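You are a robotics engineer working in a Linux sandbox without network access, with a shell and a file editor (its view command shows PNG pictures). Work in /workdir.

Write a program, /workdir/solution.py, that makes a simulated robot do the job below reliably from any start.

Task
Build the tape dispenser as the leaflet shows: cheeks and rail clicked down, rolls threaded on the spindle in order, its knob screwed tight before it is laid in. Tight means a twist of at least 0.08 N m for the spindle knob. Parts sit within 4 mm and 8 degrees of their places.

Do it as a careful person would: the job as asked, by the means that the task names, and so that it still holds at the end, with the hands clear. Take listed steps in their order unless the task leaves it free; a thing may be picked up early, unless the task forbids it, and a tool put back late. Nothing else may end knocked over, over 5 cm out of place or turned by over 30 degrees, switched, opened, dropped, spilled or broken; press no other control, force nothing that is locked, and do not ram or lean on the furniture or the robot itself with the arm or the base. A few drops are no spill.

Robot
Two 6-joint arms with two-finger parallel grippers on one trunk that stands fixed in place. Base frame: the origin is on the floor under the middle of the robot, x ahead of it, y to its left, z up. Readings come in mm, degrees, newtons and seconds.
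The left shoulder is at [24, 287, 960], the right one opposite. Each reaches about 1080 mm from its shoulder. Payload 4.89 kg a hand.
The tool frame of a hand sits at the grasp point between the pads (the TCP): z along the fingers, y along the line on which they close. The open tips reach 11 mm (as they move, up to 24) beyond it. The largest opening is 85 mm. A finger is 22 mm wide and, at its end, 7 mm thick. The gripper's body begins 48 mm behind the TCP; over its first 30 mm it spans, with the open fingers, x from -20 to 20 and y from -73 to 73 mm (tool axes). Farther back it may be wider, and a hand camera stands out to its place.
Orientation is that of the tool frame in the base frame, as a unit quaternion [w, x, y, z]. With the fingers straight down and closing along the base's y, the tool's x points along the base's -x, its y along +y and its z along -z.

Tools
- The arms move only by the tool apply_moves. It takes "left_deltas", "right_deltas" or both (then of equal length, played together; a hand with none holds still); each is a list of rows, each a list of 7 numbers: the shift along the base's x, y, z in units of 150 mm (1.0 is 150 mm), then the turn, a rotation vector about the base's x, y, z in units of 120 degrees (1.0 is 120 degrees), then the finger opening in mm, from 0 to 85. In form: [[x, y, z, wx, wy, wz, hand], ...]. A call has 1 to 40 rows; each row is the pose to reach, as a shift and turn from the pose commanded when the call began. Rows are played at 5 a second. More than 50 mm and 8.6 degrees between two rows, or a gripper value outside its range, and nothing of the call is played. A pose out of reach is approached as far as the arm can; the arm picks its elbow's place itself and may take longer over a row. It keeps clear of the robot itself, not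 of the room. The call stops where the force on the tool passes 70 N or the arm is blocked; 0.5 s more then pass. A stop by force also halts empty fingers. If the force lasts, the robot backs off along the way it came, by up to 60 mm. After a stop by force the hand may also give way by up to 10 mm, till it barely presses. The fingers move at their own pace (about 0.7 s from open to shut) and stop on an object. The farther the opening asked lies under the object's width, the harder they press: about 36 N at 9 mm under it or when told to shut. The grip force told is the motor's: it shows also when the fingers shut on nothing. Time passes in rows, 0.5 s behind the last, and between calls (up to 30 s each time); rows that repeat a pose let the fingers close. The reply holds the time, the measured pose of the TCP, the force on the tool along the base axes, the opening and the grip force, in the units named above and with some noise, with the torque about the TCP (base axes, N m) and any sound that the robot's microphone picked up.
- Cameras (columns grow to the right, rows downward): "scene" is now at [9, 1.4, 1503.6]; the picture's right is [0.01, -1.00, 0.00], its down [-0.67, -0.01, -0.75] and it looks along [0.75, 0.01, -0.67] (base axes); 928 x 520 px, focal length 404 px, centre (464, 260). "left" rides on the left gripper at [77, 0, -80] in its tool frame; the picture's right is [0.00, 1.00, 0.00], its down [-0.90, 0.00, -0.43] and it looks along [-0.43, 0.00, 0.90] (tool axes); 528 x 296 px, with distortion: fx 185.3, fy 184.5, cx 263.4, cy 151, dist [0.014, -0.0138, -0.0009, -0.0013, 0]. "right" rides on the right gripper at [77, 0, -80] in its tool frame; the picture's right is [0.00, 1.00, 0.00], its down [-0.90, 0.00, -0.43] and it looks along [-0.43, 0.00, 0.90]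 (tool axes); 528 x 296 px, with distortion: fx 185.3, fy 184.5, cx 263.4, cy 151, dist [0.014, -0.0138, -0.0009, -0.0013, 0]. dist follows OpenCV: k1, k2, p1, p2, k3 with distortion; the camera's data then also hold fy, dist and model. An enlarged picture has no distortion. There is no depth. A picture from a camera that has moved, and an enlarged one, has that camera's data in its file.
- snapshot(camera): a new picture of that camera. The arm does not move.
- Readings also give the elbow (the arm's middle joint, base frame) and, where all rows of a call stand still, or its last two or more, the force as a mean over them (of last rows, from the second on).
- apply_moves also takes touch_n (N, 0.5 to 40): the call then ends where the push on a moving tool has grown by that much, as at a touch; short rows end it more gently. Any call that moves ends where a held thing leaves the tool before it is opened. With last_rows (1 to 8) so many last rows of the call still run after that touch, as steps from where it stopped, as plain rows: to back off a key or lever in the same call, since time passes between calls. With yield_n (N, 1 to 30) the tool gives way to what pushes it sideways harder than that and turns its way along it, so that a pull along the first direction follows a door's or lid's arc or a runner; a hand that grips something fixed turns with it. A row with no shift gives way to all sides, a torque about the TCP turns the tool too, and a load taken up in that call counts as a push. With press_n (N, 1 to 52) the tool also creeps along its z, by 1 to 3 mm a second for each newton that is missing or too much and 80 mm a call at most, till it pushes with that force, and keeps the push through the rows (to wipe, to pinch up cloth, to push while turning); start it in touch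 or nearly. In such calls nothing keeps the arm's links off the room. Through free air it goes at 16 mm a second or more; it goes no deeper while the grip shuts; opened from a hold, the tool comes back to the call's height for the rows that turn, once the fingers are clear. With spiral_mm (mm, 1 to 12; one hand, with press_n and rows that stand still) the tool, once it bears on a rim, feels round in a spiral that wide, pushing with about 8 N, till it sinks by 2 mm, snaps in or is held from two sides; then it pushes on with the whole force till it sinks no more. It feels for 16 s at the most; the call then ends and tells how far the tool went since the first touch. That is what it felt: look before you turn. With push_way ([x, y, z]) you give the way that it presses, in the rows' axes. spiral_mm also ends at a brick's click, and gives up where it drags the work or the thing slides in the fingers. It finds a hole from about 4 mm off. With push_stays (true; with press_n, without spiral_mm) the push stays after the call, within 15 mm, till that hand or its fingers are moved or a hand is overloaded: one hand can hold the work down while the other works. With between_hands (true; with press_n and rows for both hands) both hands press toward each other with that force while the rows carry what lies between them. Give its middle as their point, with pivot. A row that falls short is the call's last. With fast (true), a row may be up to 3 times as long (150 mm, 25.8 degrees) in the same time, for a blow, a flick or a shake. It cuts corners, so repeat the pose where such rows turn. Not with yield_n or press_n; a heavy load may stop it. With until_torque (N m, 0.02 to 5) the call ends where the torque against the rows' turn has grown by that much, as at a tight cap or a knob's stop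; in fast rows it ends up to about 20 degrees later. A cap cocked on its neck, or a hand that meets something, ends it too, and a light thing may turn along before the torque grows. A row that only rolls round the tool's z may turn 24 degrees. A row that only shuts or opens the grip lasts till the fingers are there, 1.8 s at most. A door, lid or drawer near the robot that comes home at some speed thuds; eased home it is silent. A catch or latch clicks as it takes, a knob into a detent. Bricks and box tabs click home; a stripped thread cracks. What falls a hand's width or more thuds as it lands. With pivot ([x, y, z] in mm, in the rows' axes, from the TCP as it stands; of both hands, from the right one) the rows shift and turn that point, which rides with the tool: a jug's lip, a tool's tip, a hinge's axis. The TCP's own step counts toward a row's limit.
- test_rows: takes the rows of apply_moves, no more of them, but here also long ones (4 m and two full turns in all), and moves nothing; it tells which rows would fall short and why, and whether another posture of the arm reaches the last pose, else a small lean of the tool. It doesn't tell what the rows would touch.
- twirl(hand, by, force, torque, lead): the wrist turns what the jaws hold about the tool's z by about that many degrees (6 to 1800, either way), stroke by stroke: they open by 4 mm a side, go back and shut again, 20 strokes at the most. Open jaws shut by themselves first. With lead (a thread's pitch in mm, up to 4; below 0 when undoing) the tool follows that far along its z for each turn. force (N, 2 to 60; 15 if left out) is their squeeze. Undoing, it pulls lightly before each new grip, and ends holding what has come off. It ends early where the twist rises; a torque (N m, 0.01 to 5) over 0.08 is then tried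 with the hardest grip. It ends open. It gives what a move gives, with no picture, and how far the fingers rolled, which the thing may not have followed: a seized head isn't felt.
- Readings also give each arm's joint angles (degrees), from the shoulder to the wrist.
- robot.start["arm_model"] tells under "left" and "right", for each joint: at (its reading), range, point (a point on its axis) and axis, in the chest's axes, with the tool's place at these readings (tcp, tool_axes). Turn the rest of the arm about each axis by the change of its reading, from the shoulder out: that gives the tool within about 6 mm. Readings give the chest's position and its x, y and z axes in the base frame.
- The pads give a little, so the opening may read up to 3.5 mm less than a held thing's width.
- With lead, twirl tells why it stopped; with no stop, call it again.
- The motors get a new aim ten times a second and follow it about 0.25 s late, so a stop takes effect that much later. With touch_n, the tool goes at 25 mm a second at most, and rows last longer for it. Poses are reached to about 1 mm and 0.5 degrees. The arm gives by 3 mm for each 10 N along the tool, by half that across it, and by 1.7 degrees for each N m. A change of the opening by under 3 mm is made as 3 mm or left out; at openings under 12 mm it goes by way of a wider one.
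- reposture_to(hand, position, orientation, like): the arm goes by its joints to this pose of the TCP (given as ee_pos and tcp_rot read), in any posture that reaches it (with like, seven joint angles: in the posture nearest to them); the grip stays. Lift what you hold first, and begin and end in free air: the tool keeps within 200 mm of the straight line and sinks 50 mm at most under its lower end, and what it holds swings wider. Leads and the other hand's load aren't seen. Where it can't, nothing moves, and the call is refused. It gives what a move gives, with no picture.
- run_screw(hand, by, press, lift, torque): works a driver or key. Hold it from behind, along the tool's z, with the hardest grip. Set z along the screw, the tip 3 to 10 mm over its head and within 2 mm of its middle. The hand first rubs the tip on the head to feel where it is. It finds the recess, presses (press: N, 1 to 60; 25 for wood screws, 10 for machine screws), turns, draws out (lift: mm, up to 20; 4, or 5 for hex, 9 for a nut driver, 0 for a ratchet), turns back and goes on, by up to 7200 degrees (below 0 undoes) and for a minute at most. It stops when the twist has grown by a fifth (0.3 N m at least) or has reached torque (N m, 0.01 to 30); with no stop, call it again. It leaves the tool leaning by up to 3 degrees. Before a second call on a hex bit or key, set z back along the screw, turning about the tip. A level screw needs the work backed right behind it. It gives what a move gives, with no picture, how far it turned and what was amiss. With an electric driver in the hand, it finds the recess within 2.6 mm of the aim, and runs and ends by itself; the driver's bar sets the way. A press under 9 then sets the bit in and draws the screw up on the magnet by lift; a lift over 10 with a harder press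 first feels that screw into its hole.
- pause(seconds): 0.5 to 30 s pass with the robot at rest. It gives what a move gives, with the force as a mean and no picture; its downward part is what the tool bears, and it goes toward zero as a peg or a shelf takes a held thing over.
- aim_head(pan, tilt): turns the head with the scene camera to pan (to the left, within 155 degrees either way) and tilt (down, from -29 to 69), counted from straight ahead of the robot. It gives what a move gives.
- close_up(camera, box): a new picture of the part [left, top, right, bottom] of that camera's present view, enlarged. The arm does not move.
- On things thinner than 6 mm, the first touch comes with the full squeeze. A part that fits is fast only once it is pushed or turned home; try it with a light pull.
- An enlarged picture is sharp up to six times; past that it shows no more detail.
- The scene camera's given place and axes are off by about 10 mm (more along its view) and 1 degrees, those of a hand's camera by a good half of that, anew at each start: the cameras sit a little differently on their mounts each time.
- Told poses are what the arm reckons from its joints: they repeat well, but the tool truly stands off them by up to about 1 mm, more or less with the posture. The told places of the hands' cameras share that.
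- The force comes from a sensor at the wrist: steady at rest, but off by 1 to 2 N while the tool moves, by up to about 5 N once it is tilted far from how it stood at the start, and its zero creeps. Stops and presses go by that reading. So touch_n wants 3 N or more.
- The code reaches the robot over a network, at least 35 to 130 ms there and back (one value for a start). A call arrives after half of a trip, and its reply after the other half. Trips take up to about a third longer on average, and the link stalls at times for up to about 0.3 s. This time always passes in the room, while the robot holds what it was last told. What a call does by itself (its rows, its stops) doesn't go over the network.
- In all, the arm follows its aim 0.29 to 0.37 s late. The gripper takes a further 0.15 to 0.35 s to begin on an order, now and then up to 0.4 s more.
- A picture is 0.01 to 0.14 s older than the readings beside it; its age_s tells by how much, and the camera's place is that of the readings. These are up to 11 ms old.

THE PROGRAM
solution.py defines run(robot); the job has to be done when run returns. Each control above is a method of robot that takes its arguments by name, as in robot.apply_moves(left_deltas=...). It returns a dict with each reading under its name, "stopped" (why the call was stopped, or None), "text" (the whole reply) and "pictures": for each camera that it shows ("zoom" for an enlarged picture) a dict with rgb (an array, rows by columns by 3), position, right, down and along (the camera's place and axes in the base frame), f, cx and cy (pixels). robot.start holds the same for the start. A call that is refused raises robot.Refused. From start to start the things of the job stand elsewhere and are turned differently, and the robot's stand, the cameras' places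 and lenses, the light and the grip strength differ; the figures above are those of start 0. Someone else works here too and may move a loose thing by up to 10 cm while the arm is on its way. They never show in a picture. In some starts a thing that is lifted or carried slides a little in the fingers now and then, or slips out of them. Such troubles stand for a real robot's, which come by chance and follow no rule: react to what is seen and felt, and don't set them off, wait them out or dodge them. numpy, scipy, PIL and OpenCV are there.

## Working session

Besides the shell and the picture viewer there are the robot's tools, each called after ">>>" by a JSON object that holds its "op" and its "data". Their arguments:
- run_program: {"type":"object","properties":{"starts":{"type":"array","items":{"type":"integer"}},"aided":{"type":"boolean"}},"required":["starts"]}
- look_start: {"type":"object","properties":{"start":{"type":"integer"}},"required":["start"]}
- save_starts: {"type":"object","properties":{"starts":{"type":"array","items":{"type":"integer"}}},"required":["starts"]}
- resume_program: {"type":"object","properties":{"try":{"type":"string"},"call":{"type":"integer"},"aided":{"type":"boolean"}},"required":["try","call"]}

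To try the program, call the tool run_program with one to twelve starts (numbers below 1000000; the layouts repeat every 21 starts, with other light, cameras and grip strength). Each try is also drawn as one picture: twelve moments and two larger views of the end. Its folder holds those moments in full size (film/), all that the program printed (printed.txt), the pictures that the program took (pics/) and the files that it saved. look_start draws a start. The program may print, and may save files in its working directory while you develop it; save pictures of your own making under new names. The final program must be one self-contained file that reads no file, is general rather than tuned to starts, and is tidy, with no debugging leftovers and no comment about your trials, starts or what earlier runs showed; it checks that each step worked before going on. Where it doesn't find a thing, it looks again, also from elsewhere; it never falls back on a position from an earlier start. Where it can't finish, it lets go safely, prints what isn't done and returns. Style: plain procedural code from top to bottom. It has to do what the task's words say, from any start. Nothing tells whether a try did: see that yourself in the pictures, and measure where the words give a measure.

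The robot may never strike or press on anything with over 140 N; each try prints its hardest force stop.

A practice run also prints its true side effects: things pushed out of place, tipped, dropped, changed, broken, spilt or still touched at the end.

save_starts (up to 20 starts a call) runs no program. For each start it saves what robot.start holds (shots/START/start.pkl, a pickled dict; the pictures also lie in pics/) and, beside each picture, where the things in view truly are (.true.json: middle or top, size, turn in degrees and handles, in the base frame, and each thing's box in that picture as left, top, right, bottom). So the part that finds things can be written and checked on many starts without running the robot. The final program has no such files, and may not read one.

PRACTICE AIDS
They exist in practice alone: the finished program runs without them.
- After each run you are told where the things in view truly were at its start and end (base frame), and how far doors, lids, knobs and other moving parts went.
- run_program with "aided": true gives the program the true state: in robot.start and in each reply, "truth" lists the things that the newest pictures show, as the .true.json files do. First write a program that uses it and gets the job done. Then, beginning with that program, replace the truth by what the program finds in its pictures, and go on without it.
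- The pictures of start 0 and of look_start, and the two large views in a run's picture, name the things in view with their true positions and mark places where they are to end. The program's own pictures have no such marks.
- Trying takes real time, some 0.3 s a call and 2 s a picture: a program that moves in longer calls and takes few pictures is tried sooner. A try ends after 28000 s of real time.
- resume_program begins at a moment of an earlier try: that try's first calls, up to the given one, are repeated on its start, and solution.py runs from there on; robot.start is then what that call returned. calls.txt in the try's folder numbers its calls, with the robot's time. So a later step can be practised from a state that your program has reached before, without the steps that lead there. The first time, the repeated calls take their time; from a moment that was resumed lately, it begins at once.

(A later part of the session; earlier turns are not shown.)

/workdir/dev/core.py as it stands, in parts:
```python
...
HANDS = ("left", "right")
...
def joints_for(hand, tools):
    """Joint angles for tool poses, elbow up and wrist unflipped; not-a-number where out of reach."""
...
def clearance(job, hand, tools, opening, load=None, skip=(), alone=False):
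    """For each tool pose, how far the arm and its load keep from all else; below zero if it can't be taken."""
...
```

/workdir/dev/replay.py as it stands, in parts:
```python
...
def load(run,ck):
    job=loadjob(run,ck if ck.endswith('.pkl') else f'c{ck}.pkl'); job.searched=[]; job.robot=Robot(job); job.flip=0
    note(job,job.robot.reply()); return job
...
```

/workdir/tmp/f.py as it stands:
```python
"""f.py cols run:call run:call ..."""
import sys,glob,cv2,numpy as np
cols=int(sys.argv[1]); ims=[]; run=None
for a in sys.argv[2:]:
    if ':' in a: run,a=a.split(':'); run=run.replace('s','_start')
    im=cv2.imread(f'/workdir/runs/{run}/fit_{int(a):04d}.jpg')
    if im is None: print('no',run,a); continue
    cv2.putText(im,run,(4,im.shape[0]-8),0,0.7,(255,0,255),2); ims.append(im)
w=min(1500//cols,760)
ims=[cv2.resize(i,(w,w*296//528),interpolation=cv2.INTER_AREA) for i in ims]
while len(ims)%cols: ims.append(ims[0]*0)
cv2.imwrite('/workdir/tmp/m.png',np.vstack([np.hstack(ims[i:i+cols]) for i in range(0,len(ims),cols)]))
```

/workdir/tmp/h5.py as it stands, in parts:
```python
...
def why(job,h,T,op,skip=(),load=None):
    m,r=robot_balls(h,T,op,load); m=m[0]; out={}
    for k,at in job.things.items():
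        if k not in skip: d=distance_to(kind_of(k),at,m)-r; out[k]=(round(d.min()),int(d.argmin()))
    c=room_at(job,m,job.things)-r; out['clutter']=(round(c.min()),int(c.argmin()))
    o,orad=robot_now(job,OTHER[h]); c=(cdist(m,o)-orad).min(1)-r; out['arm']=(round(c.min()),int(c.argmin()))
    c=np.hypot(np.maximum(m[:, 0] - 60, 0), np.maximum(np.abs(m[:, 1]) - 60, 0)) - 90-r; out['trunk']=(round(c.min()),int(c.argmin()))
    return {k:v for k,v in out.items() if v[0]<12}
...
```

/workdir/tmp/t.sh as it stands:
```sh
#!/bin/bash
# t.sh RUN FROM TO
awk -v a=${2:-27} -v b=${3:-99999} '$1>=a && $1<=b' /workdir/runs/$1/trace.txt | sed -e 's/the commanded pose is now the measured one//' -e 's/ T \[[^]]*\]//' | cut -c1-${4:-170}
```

```bash
cd /workdir; cat src/80_steps.py src/90_run.py
```

```text
# ---------------------------------------------------------------- the steps of the leaflet

TIGHT = 0.15
BASE_LEEWAY = 42.0


def attach(job, name, host, seat):
    """A part that is in its place counts as a piece of its host from then on."""
    SHAPES[host] = SHAPES[host] + [
        SimpleNamespace(**dict(vars(solid), frame=seat @ solid.frame, plain=solid.plain or name not in ROLLS))
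        for solid in SHAPES[kind_of(name)]]
    skin.cache_clear()
    bounds_of.cache_clear()
    job.loose.remove(name)
    job.things.pop(name, None)
    job.seats[name] = host, seat


def hover_over(job, hand, host, seat, height):
    """Holds the load over its seat on a host, after a close look at both from there or from beside it."""
    above = tool_for(job, hand, raised(job.things[host] @ seat, height))
    offsets = np.vstack([np.zeros(3), ring(45, 0, 35), ring(70, 0, 55)])
    poses = np.array([shift(*offset) @ above for offset in offsets])
    room = clearance(job, hand, poses, job.opening[hand], job.load[hand])
    trials = [supposing(job, tool={hand: pose}) for pose in poses]
    focus = place(above @ job.load[hand].grip, middle_of(kind_of(job.load[hand].name)))
    sight = np.array([share_in_sight(trial, whole_view(trial, hand), host, focus) for trial in trials])
    worth = sight - np.linalg.norm(offsets, axis=1) / 500 - 2 * (room < min(room[0] - 1, 10)) + waver(job, len(poses)) / 2
    travel(job, hand, poses[worth.argmax()])
    look_at_load(job, hand)
    look_again(job, hand, host)
    glide(job, hand, tool_for(job, hand, raised(job.things[host] @ seat, height)))


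def bring_down(job, hand, host, seat, height, slack, rim=0.0, leeway=np.zeros(3)):
    """Lowers the load into its seat, to within `slack`, and returns what the wrist read before it touched. If it lands
    lower than `rim`, it is pushed and feels round for the hole. Further tries are shifted by `leeway` either way."""
    name = job.load[hand].name
    job.seats[name] = host, seat
    for share in (0, 1, -1):
        hover_over(job, hand, host, shift(*share * leeway) @ seat, height)
        goal, free = job.things[host] @ shift(*share * leeway) @ seat, upward_force(job, hand)
        above = lower(job, hand, goal)
        for options in ({}, {"spiral_mm": 4}):
            if slack < above < rim:
                press(job, hand, free + 10, **options)
                check_load(job, hand)
                above = height_over(job, hand, goal)
                trace("pressed to", round(above, 1))
        if -7 < above < slack:
            return free
        if feel_to(job, hand, raised(job.tool[hand], height - height_over(job, hand, goal)), 9):
            break
        job.setbacks += 1
    raise Setback(f"the {name} does not go into its place")


def top_grasps(kind):
    """Grasps of a cheek or the rail by its faces, from above when it stands."""
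    points = {"cheek": [(0, 0, 27)], "rail": [(x, 0, 15) for x in (-24, -12, 0, 12, 24)]}[kind]
    return [pinch(point, -Z, sign * Y, 14, tilt, 9) for point, sign, tilt in product(points, (1, -1), range(-45, 46, 15))]


def free_seats(job, name):
    """The poses on the base that a cheek or the rail may still take, each either way round."""
    taken = [seat for other, (_, seat) in job.seats.items() if other not in job.loose]
    return np.array([seat @ turn(Z, yaw) for seat in SEATS[kind_of(name)] for yaw in (0, 180)
                     if all(apart(seat, other)[0] > 1 for other in taken)])


def plan_mounting(job, name):
    """Chooses a seat for a cheek or the rail, and the hand and grasp that set it there. A part that doesn't
    stand is picked up by the other hand and handed over."""
    pose, kind, plans = job.things[name], kind_of(name), []
    goals, seconds = job.things["base"] @ free_seats(job, name), top_grasps(kind)
    if pose[2, 2] > 0.9:
        return best(plan_carry(job, name, seconds, goals, 30, "base"))
    firsts = grasps_from_above(kind, pose, PINCHES[kind], range(-45, 46, 15))
    gaps = np.array([[grippers_apart(first, second) for second in seconds] for first in firsts])
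    for hand in HANDS:
        picking = rate_grasps(job, OTHER[hand], pose, firsts, 30, (name, "table", "base"))
        for goal in goals if picking.max() > 0 else []:
            placing = rate_grasps(without(job, [name]), hand, goal, seconds, 30, ("base",))
            worst = np.minimum(np.minimum.outer(picking, placing), (gaps - 3) / 5)
            for i, j in np.argwhere(worst > 0):
                first, second = firsts[i], seconds[j]
                awkward = abs(first.tilt) / 400 + abs(second.tilt) / 150 + abs(second.hold[0, 3]) / 100
                plans.append(SimpleNamespace(hand=hand, grasp=second, goal=goal, first=first,
                                             worth=worst[i, j] - awkward + waver(job)))
    for plan in sorted(plans, key=lambda plan: -plan.worth)[:12]:
        plan.meeting = meeting_place(job, name, OTHER[plan.hand], plan.first, plan.grasp)
        if plan.meeting is not None:
            return plan
    return None


def base_comfort(job):
    """How easily the hands could do what is left to do on the base, were no loose parts about; below zero not at all."""
    bare, base = without(job, [name for name in job.loose if name != "base"]), job.things["base"]
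    full = supposing(bare, things={f"{kind} {index}": base @ seat for kind in SEATS for index, seat in enumerate(SEATS[kind])})
    rolls = grasps_from_above("spindle", STANDING, PINCHES["rolls"], (-90, -75, -60, -45, 45, 60, 75, 90))
    tasks = [(full, base @ CRADLE, rolls, ("base", *[name for name in full.things if name not in bare.things]))]
    for name in [name for name in CHEEKS + ["rail"] if name in job.loose]:
        grasps = [grasp for grasp in top_grasps(kind_of(name)) if abs(grasp.tilt) <= 30]
        tasks += [(bare, base @ seat, grasps, ("base",)) for seat in free_seats(job, name)[::2]]
    return min(max(rate_grasps(trial, hand, goal, grasps, 30, near).max() for hand in HANDS)
               for trial, goal, grasps, near in tasks)


def plan_drawing_base(job, goal):
    """A grasp by which the base can be drawn to a pose: a pair of pegs in line with its middle, or a part that is on."""
    base, grasps = job.things["base"], []
    way = unit(place(inverse(base), goal[:3, 3]))
    for name in CHEEKS + ["rail"]:
        if name not in job.loose:
            grasps += [SimpleNamespace(**dict(vars(grasp), hold=job.seats[name][1] @ grasp.hold))
                       for grasp in top_grasps(kind_of(name))]
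            continue
        for seat in free_seats(job, name):
            if abs(np.cross(seat[:3, 3], way)[2]) < 45:
                width = 65.8 if name == "rail" else 37.8
                grasps += [pinch(seat[:3, 3] + 2.5 * Z, -Z, seat[:3, 0], width, tilt, 0, -10 * np.sign(tilt) * (abs(tilt) > 1))
                           for tilt in range(-30, 31, 10)]
    points, others = place(straight(base, goal, 12), skin("base", 9.0)[0]).reshape(-1, 3), without(job, ["base"])
    room = room_at(others, points, ("table", *LEAFLETS)).min()
    return best(plan_carry(job, "base", grasps, goal[None], 20, "table")) if grasps and room > 6 else None


def draw_base(job):
    """Draws the base a little nearer if it is too far off to work on."""
    arrange(job, ["base"], lambda job: True)
    base, comfort = job.things["base"], base_comfort(job)
    trace("comfort", round(comfort, 2))
    if comfort > 0.5:
        return
    goals = [shift(*length * place(turn(Z, yaw), unit(base[:3, 3] * [-1, -1, 0]))) @ base
             for length in (BASE_LEEWAY,) for yaw in (0, 15, -15, 30, -30)]
    comforts = [base_comfort(supposing(job, things={"base": goal})) for goal in goals]
    trace(np.round(comforts, 2))
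    if max(comforts) < comfort + 0.2:
        return
    goal = goals[np.argmax(comforts)]
    plan = arrange(job, ["base"], lambda job: plan_drawing_base(job, goal), ["base"])
    trace("drag base", plan.hand, plan.grasp.tilt, plan.grasp.width, np.round(goal[:2, 3] - base[:2, 3]))
    reach_for(job, plan.hand, "base", plan.grasp)
    shut_on(job, plan.hand, "base", plan.grasp)
    move = shift(*goal[:3, 3] - base[:3, 3])
    glide(job, plan.hand, move @ job.tool[plan.hand], 4)
    say(job, plan.hand, job.tool[plan.hand], "drawn")
    job.things["base"] = move @ job.things["base"]
    let_go(job, plan.hand)
    look_again(job, plan.hand, "base")


def fingertips_on(point, tool):
    """A tool pose, turned as the given one, in which the lowest edge of the shut fingertips bears on a point."""
    edge = np.clip(-8 * tool[2, :2], -1, 1) * [9, 5]
    return shift(*point - tool[:3, 3]) @ tool @ shift(*-edge, -tip_reach(0))


def press_with_fingertips(job, hand, name, grasp):
    """Where the grip can't push hard enough, the shut fingertips press on top of a part that sits on its pegs."""
    x, clicks = np.copysign(13, -grasp.hold[0, 2]) if name in CHEEKS else 0, job.clicks
    pose = job.things[name]
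    tips = fingertips_on(place(pose, (x, 0, bounds_of(kind_of(name))[1, 2])), pose @ grasp.hold)
    travel(job, hand, raised(tips, 35))
    set_fingers(job, hand, 0)
    glide(job, hand, raised(tips, 15), 8)
    free = upward_force(job, hand)
    if feel_to(job, hand, raised(tips, -5), 4):
        for force in (30, 42):
            if job.clicks == clicks:
                press(job, hand, free + force)
        bear(job, hand, free)
    glide(job, hand, raised(tips, 35))


def resists_pull(job, hand, name, grasp):
    """Tries a part that sits on its pegs with a light pull: if it is fast, the base's weight comes on the hand."""
    reach_for(job, hand, name, grasp)
    free = upward_force(job, hand)
    shut_on(job, hand, name, grasp)
    start = job.tool[hand]
    send(job, hand, [raised(start, 4)] * 3)
    pull = free - upward_force(job, hand)
    trace("pull", round(pull, 1))
    send(job, hand, [start] * 3)
    let_go(job, hand)
    return pull > 2.5


def on_its_seat(job, name):
    """Whether a part that is still loose rests where it was to go."""
    host, seat = job.seats.get(name, (None, None))
    return {name, host} <= job.things.keys() and apart(job.things[name], job.things[host] @ seat)[0] < 7


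def set_on_pegs(job, name):
    """Brings a cheek or the rail onto its pegs and pushes it down as hard as the grip allows."""
    if name == "rail":
        arrange(job, [name], lambda job: True)
        if not rail_holes_down(job):
            move_aside(job, name, lambda job: True)
            raise Setback("the rail's holes could not be seen")
    plan = arrange(job, [name, "base"], lambda job: plan_mounting(job, name))
    hand, seat = plan.hand, inverse(job.things["base"]) @ plan.goal
    trace(name, hand, plan.grasp.tilt, round(plan.worth, 2))
    if hasattr(plan, "meeting"):
        take(job, OTHER[hand], name, plan.first)
        hand_over(job, OTHER[hand], plan.grasp, plan.meeting)
    else:
        take(job, hand, name, plan.grasp)
    job.clicks = 0
    free = bring_down(job, hand, "base", seat, 24, 7, PEG_HEIGHT + 4)
    job.things[name], job.load[hand] = job.things["base"] @ seat, None
    for force in (14, 19, 23):
        if not job.clicks:
            press(job, hand, free + force)
    bear(job, hand, free)
    let_go(job, hand)
    look_again(job, hand, "base")
    job.things[name] = job.things["base"] @ seat


def mount(job, name):
    """Clicks a cheek or the rail down on its pegs. Where no click is heard, it is tried with a light pull."""
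    if not on_its_seat(job, name):
        set_on_pegs(job, name)
    if not job.clicks:
        plan = arrange(job, [name], lambda job: best(plan_carry(job, name, top_grasps(kind_of(name)),
                                                                job.things[name][None], 30, "base")), [name])
        park(job, OTHER[plan.hand])
        press_with_fingertips(job, plan.hand, name, plan.grasp)
        if not job.clicks and not resists_pull(job, plan.hand, name, plan.grasp):
            raise Setback(f"the {name} is not fast")
    attach(job, name, *job.seats[name])


def plan_holding(job, turner):
    """How the other hand holds the rolls down from the side while one hand turns the knob; None if it can't."""
    spindle, holder = job.things["spindle"], OTHER[turner]
    turning = spindle @ shift(z=BARREL_TOP) @ SPINS[::3] @ pinch(PINCHES["knob"][0][0], -Z, X, 36, 0, 10).hold
    room = clearance(job, turner, turning, 54, None, ("spindle",), True)
    if spindle[2, 2] < 0.9 or np.sum(room > -99) < 6 or room[room > -99].min() < 4:
        return None
    sides = grasps_from_above("spindle", spindle, PINCHES["rolls"], (-80, -73, -66, -60, 80, 88))
    ratings = rate_grasps(job, holder, spindle, sides, 0, ("spindle", "table"))
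    for tool in turning[room > -99]:
        good, trial = np.flatnonzero(ratings > 0), supposing(job, tool={turner: tool}, opening={turner: 46})
        ways = np.array([backed(spindle @ sides[index].hold, back) for index in good for back in (0, 50)])
        gaps = clearance(trial, holder, ways, 62, None, job.things).reshape(-1, 2).min(1)
        ratings[good] = np.minimum(ratings[good], (gaps - 4) / 15)
    worth = np.where(ratings > 0, ratings + waver(job, len(sides)), 0)
    return SimpleNamespace(hand=turner, side=sides[worth.argmax()], worth=ratings.max()) if worth.max() > 0 else None


def stand_spindle(job):
    """Sees to it that the bare spindle stands where both hands will have room to screw the knob on."""
    def suits(job):
        cleared = without(job, ROLLS + ["knob"])
        return any(plan and plan.worth > 0.3 - 0.15 * job.setbacks for plan in (plan_holding(cleared, hand) for hand in HANDS))

    arrange(job, ["spindle"], suits)


def thread_roll(job, name):
    seat = shift(z=FLANGE_TOP + ROLL_HEIGHT * ROLLS.index(name))
    lift = STUD_TOP + 10 - seat[2, 3]

    def plan_threading(job):
        grasps = grasps_from_above("roll", job.things[name], PINCHES["roll"], (-45, -30, -15, 0, 15, 30, 38, 45, 52))
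        upright = job.things[name][2, 2] > 0.9
        return upright and best(plan_carry(job, name, grasps, job.things["spindle"] @ seat @ SPINS, lift, "spindle"))

    if name == ROLLS[0]:
        stand_spindle(job)
    hand = None
    if not on_its_seat(job, name):
        plan = arrange(job, [name, "spindle"], plan_threading)
        hand, way = plan.hand, inverse(job.things["spindle"]) @ plan.goal
        trace(name, hand, plan.grasp.tilt, round(plan.worth, 2))
        take(job, hand, name, plan.grasp)
        bring_down(job, hand, "spindle", way, lift, 7)
    attach(job, name, "spindle", seat)
    TINTS["spindle"] = ANY_COLOUR
    if hand:
        let_go(job, hand)


def plan_screwing(job):
    """Chooses the hand that brings and turns the knob, and how the other one holds the rolls down meanwhile."""
    plans, seats = [], job.things["spindle"] @ shift(z=BARREL_TOP) @ SPINS
    trial = job if "knob" in job.loose else supposing(job, things={"knob": seats[0]})
    tops = grasps_from_above("knob", trial.things["knob"], PINCHES["knob"], [0])
    for hand in HANDS if trial.things["knob"][2, 2] > 0.9 else []:
        carries = plan_carry(trial, "knob", tops, seats, 35, "spindle", [hand])
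        holding = plan_holding(without(job, ["knob"]), hand) if carries else None
        if holding:
            plan = min(carries, key=lambda plan: abs(joints_for(hand, plan.goal @ plan.grasp.hold)[0, 5]))
            plan.side, plan.worth = holding.side, min(plan.worth, holding.worth)
            plans.append(plan)
    return best(plans)


def screw_knob(job):
    """One hand presses the rolls on the spindle's flange, so that it can't turn, while the other screws the knob tight."""
    loose = "knob" in job.loose
    plan = arrange(job, ["knob", "spindle"] if loose else ["spindle"], plan_screwing)
    turner, holder, seat = plan.hand, OTHER[plan.hand], inverse(job.things["spindle"]) @ plan.goal
    trace("knob", turner, plan.side.tilt, round(plan.worth, 2))
    if loose:
        take(job, turner, "knob", plan.grasp)
    else:
        open_to(job, turner, plan.grasp.opening)
    travel(job, turner, raised(plan.goal, 25) @ plan.grasp.hold)
    reach_for(job, holder, "spindle", plan.side)
    shut_on(job, holder, "spindle", plan.side)
    free = upward_force(job, holder)
    press(job, holder, free + 20, push_stays=True)
    if loose:
        bring_down(job, turner, "spindle", seat, 22, 9.5, STUD_TOP - BARREL_TOP + 3)
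        attach(job, "knob", "spindle", seat)
        job.load[turner] = None
    else:
        move_in(job, turner, job.things["spindle"] @ seat @ raised(plan.grasp.hold, 3))
    for _ in range(4):
        stopped = note(job, job.robot.twirl(hand=turner, by=1440, lead=1.0, torque=TIGHT))["stopped"]
        say(job, turner, job.tool[turner], "twirl")
        job.asked[turner] = job.opening[turner]
        if stopped:
            break
    goal = job.things["spindle"] @ seat
    view = picture_of(job, turner, "knob", goal, 10)
    found = fit(without(job, ["spindle"]), [view], "knob", raised(goal, 3), 7, RISING)
    keep(job, "knob", view, goal, found.pose)
    trace("knob proud", round(found.pose[2, 3] - goal[2, 3], 1), round(found.support, 2))
    glide(job, turner, raised(job.tool[turner], 40))
    bear(job, holder, free)
    let_go(job, holder)
    if "torque asked" not in str(stopped):
        raise Setback(f"the knob did not get tight: {stopped}")


def hang_by_rolls(job, hand):
    """Lifted by its middle rolls, the spindle sinks in them till its knob rests on the last one."""
    play = BARREL_TOP - FLANGE_TOP - len(ROLLS) * ROLL_HEIGHT
    job.load[hand].grip = job.load[hand].grip @ shift(z=-play)
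    for solid in SHAPES["spindle"]:
        if solid.frame[2, 3] in FLANGE_TOP + ROLL_HEIGHT * np.arange(2, len(ROLLS)):
            solid.frame = raised(solid.frame, play)


def lay_in(job):
    """Lays the spindle into the cheeks' slots, and checks with a hand's camera that it lies there."""
    def plan_laying(job):
        grasps = grasps_of(job, "spindle", job.things["spindle"])
        return best(plan_carry(job, "spindle", grasps, job.things["base"] @ CRADLE @ SPINS, 36, "base"))

    if not lies_in_cradle(job):
        plan = arrange(job, ["spindle", "base"], plan_laying)
        hand, seat = plan.hand, inverse(job.things["base"]) @ plan.goal
        trace("lay in", hand, plan.grasp.tilt, round(plan.worth, 2))
        take(job, hand, "spindle", plan.grasp)
        if held_pose(job, hand)[2, 2] > 0.9:
            hang_by_rolls(job, hand)
        bring_down(job, hand, "base", seat, 42, 5, leeway=2.5 * X)
        job.things["spindle"] = job.things["base"] @ seat
        let_go(job, hand)
    for name in ("base", "spindle"):
        view = go_and_look(job, points_round(centre_of(job, name), 110),
                           lambda view: share_in_sight(job, view, name) - 0.2)
        find_in(job, view or picture_of(job, "scene", name, job.things[name], 20), name)
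    if not lies_in_cradle(job):
        raise Setback("the spindle does not lie in its slots")


def lies_in_cradle(job):
    if not {"base", "spindle"} <= job.things.keys():
        return False
    necks = [(0, 0, 20), (0, 0, BARREL_TOP + 13)]
    trace("cradle", np.round(place(inverse(job.things["base"] @ CRADLE) @ job.things["spindle"], necks) - necks, 1).tolist())
    return np.abs(place(job.things["spindle"], necks) - place(job.things["base"] @ CRADLE, necks)).max() < 5


# ---------------------------------------------------------------- the whole job

ATTEMPTS = 5


def withdraw(job, hand):
    """Takes a hand out from among the parts, wherever a setback left it. A load that is held back stays there."""
    load = job.load[hand]
    if load and feel_to(job, hand, raised(job.tool[hand], 15), 9):
        job.things[load.name], job.load[hand] = held_pose(job, hand), None
    if job.load[hand] or job.tool[hand][2, 3] > table_height(job) + 220:
        return
    if job.reply[hand + "_finger_force"] > 5 and job.opening[hand] > 3:
        open_to(job, hand, job.opening[hand] + FINGER_PLAY)
    ways = [straight(job.tool[hand], end, 10) for end in (backed(job.tool[hand], 50), raised(job.tool[hand], 50))]
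    way = max(ways, key=lambda way: np.minimum(clearance(job, hand, way, job.opening[hand]), 10).sum())
    follow(job, hand, way, 10, touch_n=15)


def free_hands(job):
    """Brings the hands back empty after a setback."""
    note(job, job.robot.pause(seconds=1.5))
    for hand in HANDS:
        if job.load[hand] and is_empty(job, hand):
            job.last_seen[job.load[hand].name], job.load[hand] = job.tool[hand][:3, 3], None
    for hand in sorted(HANDS, key=lambda hand: bool(job.load[hand])):
        withdraw(job, hand)
    for hand in sorted(HANDS, key=lambda hand: bool(job.load[hand])):
        if job.load[hand]:
            set_down(job, hand)
        park(job, hand)


def persist(job, step, *names):
    """Does a step, with a few more tries after setbacks. Tells whether it got done."""
    job.setbacks, job.cramped = 0, False
    for attempt in range(ATTEMPTS):
        try:
            if attempt and step is not survey:
                free_hands(job)
            if step not in (survey, free_hands):
                take_stock(job)
            step(job, *names)
            return True
        except Exception as trouble:
            print(f"Setback: {trouble}.")
            checkpoint(job, trouble)
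            job.setbacks += 1
    return False


def begin(robot):
    job = SimpleNamespace(robot=robot, tool={}, opening={}, asked=dict.fromkeys(HANDS, 85.0), load=dict.fromkeys(HANDS),
                          things={}, mounts={}, lenses=robot.start["pictures"], clutter=None, loose=list(PARTS),
                          seats={}, last_seen={}, setbacks=0, headroom=0.0, cramped=False, clicks=0,
                          chance=np.random.default_rng(0))
    note(job, robot.start)
    return job


STEPS = [("find the parts", survey), ("have the base within reach", draw_base),
         *[(f"click {name} down", mount, name) for name in CHEEKS + ["rail"]],
         *[(f"thread {name} on", thread_roll, name) for name in ROLLS],
         ("screw the knob tight", screw_knob), ("lay the spindle in", lay_in)]


def run(robot):
    job, left = begin(robot), list(STEPS)
    while left and persist(job, *left[0][1:]):
        checkpoint(job, left[0][0])
        left.pop(0)
    if len(left) < len(STEPS) and not persist(job, free_hands):
        print("The hands could not be brought clear.")
    print("Not done: " + ", ".join(title for title, *_ in left) + "." if left else "The tape dispenser is built.")
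    checkpoint(job, "end")
```

```bash
cd /workdir; tmp/t.sh 030_start19 184 99999 200 | grep -v "^[0-9]* again" | tail -90; ls runs/030_start19 | tr '\n' ' ' | cut -c1-1500
```

```text
229 look cheek one [0. 0.] 0.54
235 in hand cheek one 0.65 54.0 [ 0.2  0.  -0.5 -0.1]
242 in hand cheek one 0.66 14.0 [ 0.8 -1.2  0.8  0.4]
243 look base [-0.2 -0.2] 0.44
246 touch True 9.0
247 press 9 F [-2.1, -0.5, 7.7] gap 14.0 
247 pressed to 1.8
248 press 13 F [-3.3, -1.0, 11.9] gap 14.0 
249 press 18 F [-5.7, -1.6, 18.0] gap 14.0 heard: snap
256 look base [-0.  -0.1] 0.36
256 ===== click cheek one down robot time 940.0 cpu 106
260 move aside roll teal left 0 [746. 160. 739.] [0. 0. 1.]
263 look roll teal [ 0.6 -0.7] 0.5
265 look roll teal [ 0.1 -0.3] 0.47
269 in hand roll teal 0.65 43.9 [-1.1 -0.4  1.  -0.1]
271 touch True -0.4
274 cheek two left 0 0.93
277 look cheek two [ 2.  -0.5] 0.56
279 look cheek two [ 0.2 -0.2] 0.49
283 in hand cheek two 0.6 14.0 [-0.3 -0.5 -0.4 -0.1]
284 look base [ 0.5 -0.7] 0.38
287 touch True 2.1
288 press 13 F [-4.4, 1.6, 12.9] gap 14.0 heard: snap
295 look base [ 0.2 -0.9] 0.43
295 ===== click cheek two down robot time 1017.0 cpu 113
301 look rail [-5.9  1.4] 0.14
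301 holes [0.38 0.89]
302 rail left 0 0.72
305 look rail [1.6 9.9] 0.29
307 look rail [-2.5 -1.4] 0.23
313 in hand rail 0.59 23.7 [ 12.6   0.8 -19.   18.1]
320 in hand rail 0.68 14.0 [-6.  -0.3 -3.  -8.8]
321 look base [0.4 1.4] 0.44
324 touch True 10.9
325 press 9 F [-1.6, 1.9, 7.4] gap 14.0 
325 pressed to 9.4
326 press 9 F [1.4, 3.0, 7.1] gap 14.0 the left tool went since the first touch: [0.7, -0.9, -0.1]
326 pressed to 9.0
329 in hand rail 0.62 14.0 [ 4.3 -0.4 -4.8 -0.3]
330 look base [ 2.3 -0.5] 0.44
333 touch True 14.8
336 in hand rail 0.59 14.0 [-0.4 -0.1  0.  -2.4]
337 look base [0.2 0.1] 0.36
340 touch True 15.7
341 Setback the rail does not go into its place < mount set_on_pegs bring_down
345 in hand rail 0.51 14.0 [-0.5  0.1  2.3 -3.5]
347 touch True 14.2
355 look rail [-2.8 -2. ] 0.24
355 holes [0.98 0.99]
356 rail left 0 1.52
358 look rail [ -6.9 -14. ] 0.46
360 look rail [ 0.1 -0.1] 0.27
364 in hand rail 0.43 14.0 [-0.6 -1.1  0.4 -0.4]
365 look base [-0.3  0. ] 0.44
368 touch True 10.2
369 press 9 F [-0.7, 2.4, 8.7] gap 14.0 
369 pressed to 10.1
370 press 9 F [-0.9, -2.2, 6.6] gap 14.0 the left tool went since the first touch: [-0.9, -0.5, -0.1]
370 pressed to 9.8
373 in hand rail 0.45 14.0 [ 0.4  0.  -0.4 -0.8]
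374 look base [ 0.1 -0.1] 0.45
377 touch True 10.0
378 press 8 F [-2.7, 1.4, 7.6] gap 14.0 
378 pressed to 10.0
379 press 8 F [-1.1, -1.8, 6.5] gap 14.0 the left tool went since the first touch: [-1.1, -0.3, -0.2]
379 pressed to 9.7
382 in hand rail 0.48 14.0 [-0.1 -0.4 -0.5 -0.5]
383 look base [ 0.1 -0.4] 0.44
386 touch True 10.1
387 press 9 F [-0.9, 1.2, 8.4] gap 14.0 
387 pressed to 10.2
388 press 9 F [1.6, -2.8, 6.2] gap 14.0 the left tool went since the first touch: [-1.3, 0.1, -0.2]
388 pressed to 9.8
389 Setback the rail does not go into its place < mount set_on_pegs bring_down
393 in hand rail 0.54 14.0 [-0.4  0.8  0.1 -0.8]
395 touch True -0.8
403 look rail [-0.4 -1.1] 0.38
403 holes [0.04 0.03]
404 rail right 0 1.55
406 look rail [0.  0.4] 0.52
408 look rail [0.3 0.2] 0.4
414 Setback the right arm fell short by 174 mm and 69 degrees < mount set_on_pegs hand_over travel follow
418 Setback there is no place for the rail < free_hands set_down
420 Setback there is no place for the rail < free_hands set_down
422 Setback there is no place for the rail < free_hands set_down
424 Setback there is no place for the rail < free_hands set_down
426 Setback there is no place for the rail < free_hands set_down
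428 Setback there is no place for the rail < free_hands set_down
430 Setback there is no place for the rail < free_hands set_down
430 ===== end robot time 1384.3 cpu 135
c198.pkl c256.pkl c295.pkl calls.txt end.pkl film film.png fit_0191.jpg fit_0192.jpg fit_0197.jpg fit_0198.jpg fit_0204.jpg fit_0206.jpg fit_0210.jpg fit_0218.jpg fit_0227.jpg fit_0229.jpg fit_0235.jpg fit_0242.jpg fit_0243.jpg fit_0256.jpg fit_0263.jpg fit_0265.jpg fit_0269.jpg fit_0277.jpg fit_0279.jpg fit_0283.jpg fit_0284.jpg fit_0295.jpg fit_0301.jpg fit_0305.jpg fit_0307.jpg fit_0313.jpg fit_0320.jpg fit_0321.jpg fit_0329.jpg fit_0330.jpg fit_0336.jpg fit_0337.jpg fit_0345.jpg fit_0355.jpg fit_0358.jpg fit_0360.jpg fit_0364.jpg fit_0365.jpg fit_0373.jpg fit_0374.jpg fit_0382.jpg fit_0383.jpg fit_0393.jpg fit_0403.jpg fit_0406.jpg fit_0408.jpg pics printed.txt s219.pkl s341.pkl s389.pkl s414.pkl s418.pkl s420.pkl s422.pkl s424.pkl s426.pkl s428.pkl s430.pkl solution.py trace.txt v0191.pkl v0192.pkl v0197.pkl v0198.pkl v0204.pkl v0206.pkl v0210.pkl v0218.pkl v0227.pkl v0229.pkl v0235.pkl v0242.pkl v0243.pkl v0256.pkl v0263.pkl v0265.pkl v0269.pkl v0277.pkl v0279.pkl v0283.pkl v0284.pkl v0295.pkl v0301.pkl v0305.pkl v0307.pkl v0313.pkl v0320.pkl v0321.pkl v0329.pkl v0330.pkl v0336.pkl v0337.pkl v0345.pkl v0355.pkl v0358.pkl v0360.pkl v0364.pkl v0365.pkl v0373.pkl v0374.pkl v0382.pkl v0383.pkl v0393.pkl v0403.pkl v0406.pkl v0408.pkl 
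```

```bash
cd /workdir; cat exp/dump.py exp/cont.py exp/e.py; cat build.py; cat dev/replay.py
```

```text
import pickle, time, copy, sys

CALLS = [0]
OUT = []


class Counting:
    def __init__(self, robot): self._r = robot
    def __getattr__(self, k):
        v = getattr(self._r, k)
        if k in ('start', 'Refused'): return v
        def call(*a, **kw):
            CALLS[0] += 1
            return v(*a, **kw)
        return call


def trace(*a):
    with open('trace.txt', 'a') as f: print(CALLS[0], *a, file=f)


def dump(job, name='job.pkl'):
    j = SimpleNamespace(**{k: v for k, v in vars(job).items() if k not in ('robot', 'reply', 'overview', 'searched')})
    j.lenses = {c: {k: v for k, v in l.items() if k != 'rgb'} for c, l in job.lenses.items()}
    j.shapes = dict(SHAPES); j.tints = dict(TINTS); j.calls = CALLS[0]
    pickle.dump(j, open(name, 'wb'))


def checkpoint(job, title):
    if isinstance(title, Exception):
        import traceback
        frames = traceback.extract_tb(title.__traceback__)
        trace('Setback', title, '<', ' '.join(f.name for f in frames[1:]))
        if not isinstance(title, Setback): trace('BUG', traceback.format_exc()); print('BUG', repr(title))
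        tb = title.__traceback__
        while tb.tb_next: tb = tb.tb_next
        job.extra = {k: v for k, v in tb.tb_frame.f_locals.items() if isinstance(v, (str, np.ndarray)) and np.size(v) < 100}
        dump(job, f's{CALLS[0]}.pkl'); del job.extra
        return
    trace('=====', title, 'robot time', job.reply['time_s'], 'cpu', round(time.process_time()))
    dump(job, 'end.pkl' if title == 'end' else f'c{CALLS[0]}.pkl')


def undump(robot, run, name='job.pkl'):
    j = pickle.load(open(f'/workdir/runs/{run}/{name}', 'rb'))
    for k in ('debug', 'views', 'before', 'extra', 'log', 'overview'): vars(j).pop(k, None)
    SHAPES.update(vars(j).pop('shapes', {})); TINTS.update(vars(j).pop('tints', {})); vars(j).setdefault('loose', list(PARTS))
    CALLS[0] = vars(j).pop('calls', 0)
    for k, v in dict(seats={}, last_seen={}, searched=[], headroom=0.0, setbacks=0, cramped=False, clicks=0, chance=np.random.default_rng(0)).items(): vars(j).setdefault(k, v)
    j.robot = robot
    note(j, robot.start if 'left_ee_pos' in robot.start else robot.pause(seconds=0.5))
    return j


def keep(job, name, view, before, after, more=()):
    for v in more:
        CALLS[0] += 1; keep(job, name, v, before, after); CALLS[0] -= 1
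    im = cv2.resize(view.rgb.astype(np.uint8)[:, :, ::-1].copy(), None, fx=1, fy=1)
    kind, eye = kind_of(name), eye_of(job, view)
    for pose, col in ((before, (0, 0, 255)), (after, (0, 255, 0))):
        P = place(pose, edges_of(kind, pose, eye, max(2.5, np.ptp(bounds_of(kind), axis=0).max() / 60))[0])
        for u in project(view, eye, P[in_sight(job, view, name, pose, P)])[0]:
            cv2.circle(im, (int(round(u[0] * 8)), int(round(u[1] * 8))), 6, col, -1, cv2.LINE_AA, 3)
    cv2.putText(im, f'{CALLS[0]} {name}', (4, 24), 0, 0.8, (255, 255, 0), 2)
    cv2.imwrite(f'fit_{CALLS[0]:04d}.jpg', im)
    v = SimpleNamespace(**dict(vars(view), maps={}, rgb=view.rgb.astype(np.uint8)))
    job.extra = dict(view=v, name=name, before=before, after=after, by=sys._getframe(1).f_code.co_name)
    clutter, job.clutter = job.clutter, None
    dump(job, f'v{CALLS[0]:04d}.pkl'); del job.extra; job.clutter = clutter


def say(job, hand, ref, tag=''):
    r = job.reply; d = step_between(ref, job.tool[hand])
    extra = [l for l in r['text'].split('\n') if not l.startswith(('left_', 'right_', 'chest', 'head', 'time_s', 'right joints allow', 'left joints allow'))]
    trace(tag, 'F', r[hand + '_contact_force'], 'T', r[hand + '_ft_torque'], 'gap', r[hand + '_finger_gap'], ' '.join(extra)[:300])


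whole_run = run


def run(robot):
    whole_run(Counting(robot))


def carry_on(job):
    left = [s for s in STEPS[1:] if s[1] in (lay_in, draw_base) or (s[2] if len(s) > 2 else 'knob') in job.loose]
    while left and persist(job, *left[0][1:]):
        checkpoint(job, left[0][0])
        left.pop(0)
    persist(job, free_hands)
    print("Not done: " + ", ".join(title for title, *_ in left) + "." if left else "built")
    checkpoint(job, "end")


def run(robot):
    job = undump(Counting(robot), '029_start19', 'end.pkl')
    job.last_seen['rail'] = centre_of(job, 'rail')
    carry_on(job)
import sys,glob,ast
txt='\n\n\n'.join(open(f).read().strip('\n') for f in sorted(glob.glob('/workdir/src/*.py')))+'\n'
open('/workdir/dev/core.py','w').write(txt+'\n\ndef trace(*a): print(*a)\ndef keep(*a): pass\ndef say(*a): pass\ndef checkpoint(*a): pass\n')
if len(sys.argv)==1:
    lines=txt.split('\n'); drop=set()
    for n in ast.walk(ast.parse(txt)):
        if isinstance(n,ast.Expr) and isinstance(n.value,ast.Call) and getattr(n.value.func,'id','') in ('trace','keep','say','checkpoint'):
            drop|=set(range(n.lineno-1,n.end_lineno))
    txt='\n'.join(l for i,l in enumerate(lines) if i not in drop); ast.parse(txt)
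for f in sys.argv[1:]:
    txt+='\n\n'+open(f).read()
open('/workdir/solution.py','w').write(txt)
print(len(txt.splitlines()),'lines')
"""replay.py RUN CKPT [nsteps]: kinematic replay from a checkpoint"""
import sys; sys.path.insert(0,'/workdir/dev'); sys.path.insert(0,'/workdir/tmp')
from dry import *
from h5 import why
def load(run,ck):
    job=loadjob(run,ck if ck.endswith('.pkl') else f'c{ck}.pkl'); job.searched=[]; job.robot=Robot(job); job.flip=0
    note(job,job.robot.reply()); return job
def todo(job):
    return [s for s in core.STEPS[2:] if s[1] is core.lay_in or (s[2] if len(s)>2 else 'knob') in job.loose]
def loud():
    fw=core.find_way
    def f(job,hand,goal):
        try: return fw(job,hand,goal)
        except Setback:
            for T in (job.tool[hand],goal): print(np.round(T[:3,3]),np.round(T[:3,2],2),np.round(joints_for(hand,T)),why(job,hand,T,job.opening[hand],(),job.load[hand]))
            import traceback; print([x.name for x in traceback.extract_stack()]); raise
    core.find_way=f
if __name__=='__main__':
    out=stub(); loud(); job=load(sys.argv[1],sys.argv[2]); core.ATTEMPTS=2
    for title,step,*names in todo(job)[:int(sys.argv[3]) if len(sys.argv)>3 else 99]:
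        if not core.persist(job,step,*names): print('FAILED',title); break
    print(' | '.join(out))
```

```bash
cd /workdir; python tmp/f.py 4 030s19:301 305 307 313 320 321 329 336 345 355 358 360 364 403 406 408; sed -n '/^40[89]\|^41[0-9]/p' runs/030_start19/calls.txt | cut -c1-250
```

```text
408 1321.6 s close_up
409 1323.4 s apply_moves
410 1325.5 s apply_moves
411 1327.3 s apply_moves
412 1334.1 s apply_moves
413 1340.0 s apply_moves
414 1343.3 s apply_moves
415 1345.4 s pause
416 1347.7 s apply_moves
417 1352.8 s apply_moves
418 1357.7 s apply_moves
419 1359.8 s pause
```

View /workdir/tmp/m.png

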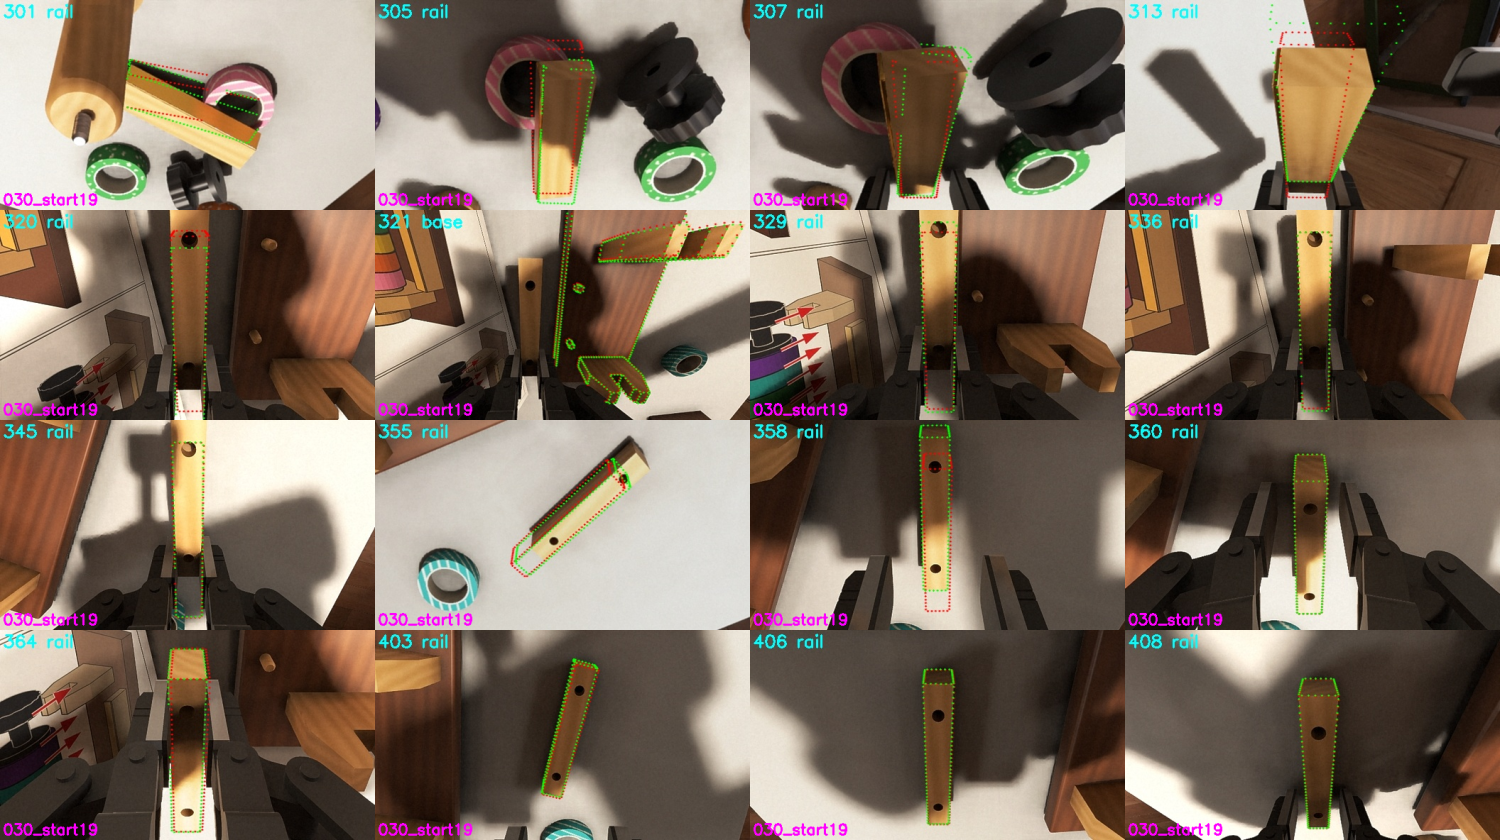

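```bash
cd /workdir; cat > tmp/a1.py <<'E'
import sys; sys.path.insert(0,'/workdir/dev')
from replay import *
job=load('030_start19','s414.pkl')
np.set_printoptions(suppress=True,precision=2,linewidth=200)
for h in HANDS: print(h, job.tool[h][:3,3], job.tool[h][:3,2], joints_for(h,job.tool[h]), job.opening[h], job.load[h] and job.load[h].name)
print(job.extra.keys())
for k in ('poses','batch'):
    if k in job.extra: print(k, joints_for('right',job.extra[k]))
print(clearance(job,'right',job.tool['right'],job.opening['right']), why(job,'right',job.tool['right'],job.opening['right'],(),None))
E
python tmp/a1.py; ls runs/030_start19/film; cat dev/dry.py | head -120
```

```text
left [439.8 -73.1 809.5] [-0.68 -0.61 -0.42] [[20.49 43.48 93.57 91.86 36.32 11.04]] 0.0 rail
right [ 310.2 -171.4  981.6] [0.4  0.37 0.84] [[  8.48  70.95 129.53  -7.48  71.94 126.87]] 32.0 None
dict_keys(['hand'])
[53.28] {}
00_102s.png
01_124s.png
02_216s.png
03_280s.png
04_357s.png
05_423s.png
06_533s.png
07_639s.png
08_832s.png
09_976s.png
10_1213s.png
11_1384s.png
"""kinematic dry run: perfect robot, truth for vision"""
import sys; sys.path.insert(0,'/workdir/dev')
from off import *
import core, copy
class Robot:
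    class Refused(Exception): pass
    def __init__(s,job): s.job=job; s.rows=0; s.fz=0; s.width={h:0 for h in HANDS}
    def reply(s,**k):
        j=s.job; r={'stopped':None,'text':'','time_s':s.rows/5}
        for h in HANDS:
            q=Rotation.from_matrix(j.tool[h][:3,:3]).as_quat()
            r.update({h+'_ee_pos':j.tool[h][:3,3],h+'_tcp_rot':[q[3],*q[:3]],h+'_finger_gap':max(j.asked[h],s.width[h]),h+'_finger_force':0,h+'_contact_force':[0,0,0]})
        r.update(k); return r
    def pause(s,seconds): return s.reply()
    def twirl(s,hand,**k):
        s.job.asked[hand]=52; return s.reply(stopped='torque asked')
    def apply_moves(s,left_deltas=None,right_deltas=None,**k):
        h='left' if left_deltas else 'right'; rows=np.array(left_deltas or right_deltas); s.rows+=len(rows)+3
        assert len(rows)<=40
        d=np.diff(np.vstack([np.zeros(7),rows]),axis=0); assert np.linalg.norm(d[:,:3],axis=1).max()*150<50.01
        T=s.job.tool[h]; Ts=np.array([shift(*(T[:3,3]+r[:3]*150))@turn(r[3:6]*120)@shift(*-T[:3,3])@T for r in rows])
        assert apart(np.concatenate([[T],Ts[:-1]]),Ts)[1].max()<8.6
        jr=joint_room(joints_for(h,Ts)).min()
        if jr<-3: print('   !! joint room',h,round(jr))
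        s.job.tool[h]=Ts[-1]
        if s.job.asked[h]>s.width[h]: s.width[h]=0
        return s.reply()
base0=loadjob('017_start0')
def scene(s,jit=0):
    job=SimpleNamespace(tool={h:arm_at(h,PARKED)[0][0] for h in HANDS},opening={h:85. for h in HANDS},asked={h:85. for h in HANDS},load={h:None for h in HANDS},
        things={},clutter=base0.clutter,mounts={c:np.eye(4) for c in PICTURE_SIZE},lenses=base0.lenses,loose=list(PARTS),seats={},last_seen={},searched=[],log=[],headroom=0.0,setbacks=0,cramped=False,clicks=0,chance=np.random.default_rng(0),done=[])
    if s==19: j=loadjob('017_start19'); job.things=dict(j.things); job.clutter=j.clutter
    else:
        T=true_table(s)@shift(-8,0,0); t=true_things(s); job.things={'table':T,'wall':T,'leaflet one':T@shift(70,-297,0),'leaflet two':T@shift(78,255,0)}
        job.things.update({{'cheek 1':'cheek one','cheek 2':'cheek two'}.get(k,k):v for k,v in t.items()})
        try: j=loadjob(f'017_start{s}'); job.things.update({n:j.things[n] for n in LEAFLETS})
        except FileNotFoundError: pass
    job.robot=Robot(job); note(job,job.robot.reply()); return job
def stub():
    core.look_again=lambda job,hand,name:0
    core.find_in=lambda job,view,name:0
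    core.look_at_load=lambda job,hand:None
    core.say=lambda *a:None
    core.close_up=lambda job,c,p:whole_view(job,c)
    core.fit=lambda job,v,n,pose,*a:SimpleNamespace(pose=pose,support=1)
    def ts(job):
        for h in HANDS: park(job,h)
    core.take_stock=ts
    so=core.shut_on
    def shut(job,hand,name,grasp): job.robot.width[hand]=grasp.width; so(job,hand,name,grasp)
    core.shut_on=shut
    def lower(job,hand,goal): glide(job,hand,tool_for(job,hand,goal)); return 0
    core.lower=lower
    ft=core.feel_to
    def feel(job,hand,tool,touch): ft(job,hand,tool,touch); return touch==4
    core.feel_to=feel
    core.find_again=lambda job,name,*a:SimpleNamespace(pose=job.things[name])
    fz=[0]
    def uf(job,hand): fz[0]-=3; return fz[0]
    core.upward_force=uf; core.bear=lambda *a:None; core.press=lambda job,*a,**k:setattr(job,"clicks",1)
    rh=core.rail_holes_down
    class Seen(Exception): pass
    def holes(job):
        def fi(*a): raise Seen
        core.find_in=fi
        try: return rh(job)
        except Seen:
            if job.flip and job.things['rail'][2,2]<.5: job.things['rail']=job.things['rail']@shift(z=24)@turn(Y,180); job.flip=0
            for h in HANDS: park(job,h)
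            return True
        finally: core.find_in=lambda job,view,name:0
    core.rail_holes_down=holes
    out=[]
    def pr(*a):
        t=' '.join(map(str,a))
        if t.startswith(('move','Setback','drag')): print('   ',t,flush=True)
        elif t.startswith(('cheek','rail','roll','knob l','knob r','lay')): out.append(t.replace('roll ','').replace('left','L').replace('right','R').replace('cheek ',''))
    core.trace=pr; return out
if __name__=='__main__':
    out=stub(); S0=dict(SHAPES); core.ATTEMPTS=3
    for a in sys.argv[1:]:
        s=int(a.rstrip('f')); SHAPES.update(S0); skin.cache_clear(); bounds_of.cache_clear(); out.clear()
        job=scene(s); job.flip=a.endswith('f'); t0=time.time(); ok=True; print(a)
        for title,step,*names in core.STEPS[1:]:
            ok=core.persist(job,step,*names)
            if not ok: print('    FAILED',title); break
        print('   ','OK' if ok else '--',round(time.time()-t0),'s cpu',round(job.robot.rows/5),'s |',' | '.join(o for o in out if float(o.split()[-1])<0.5),flush=True)
```

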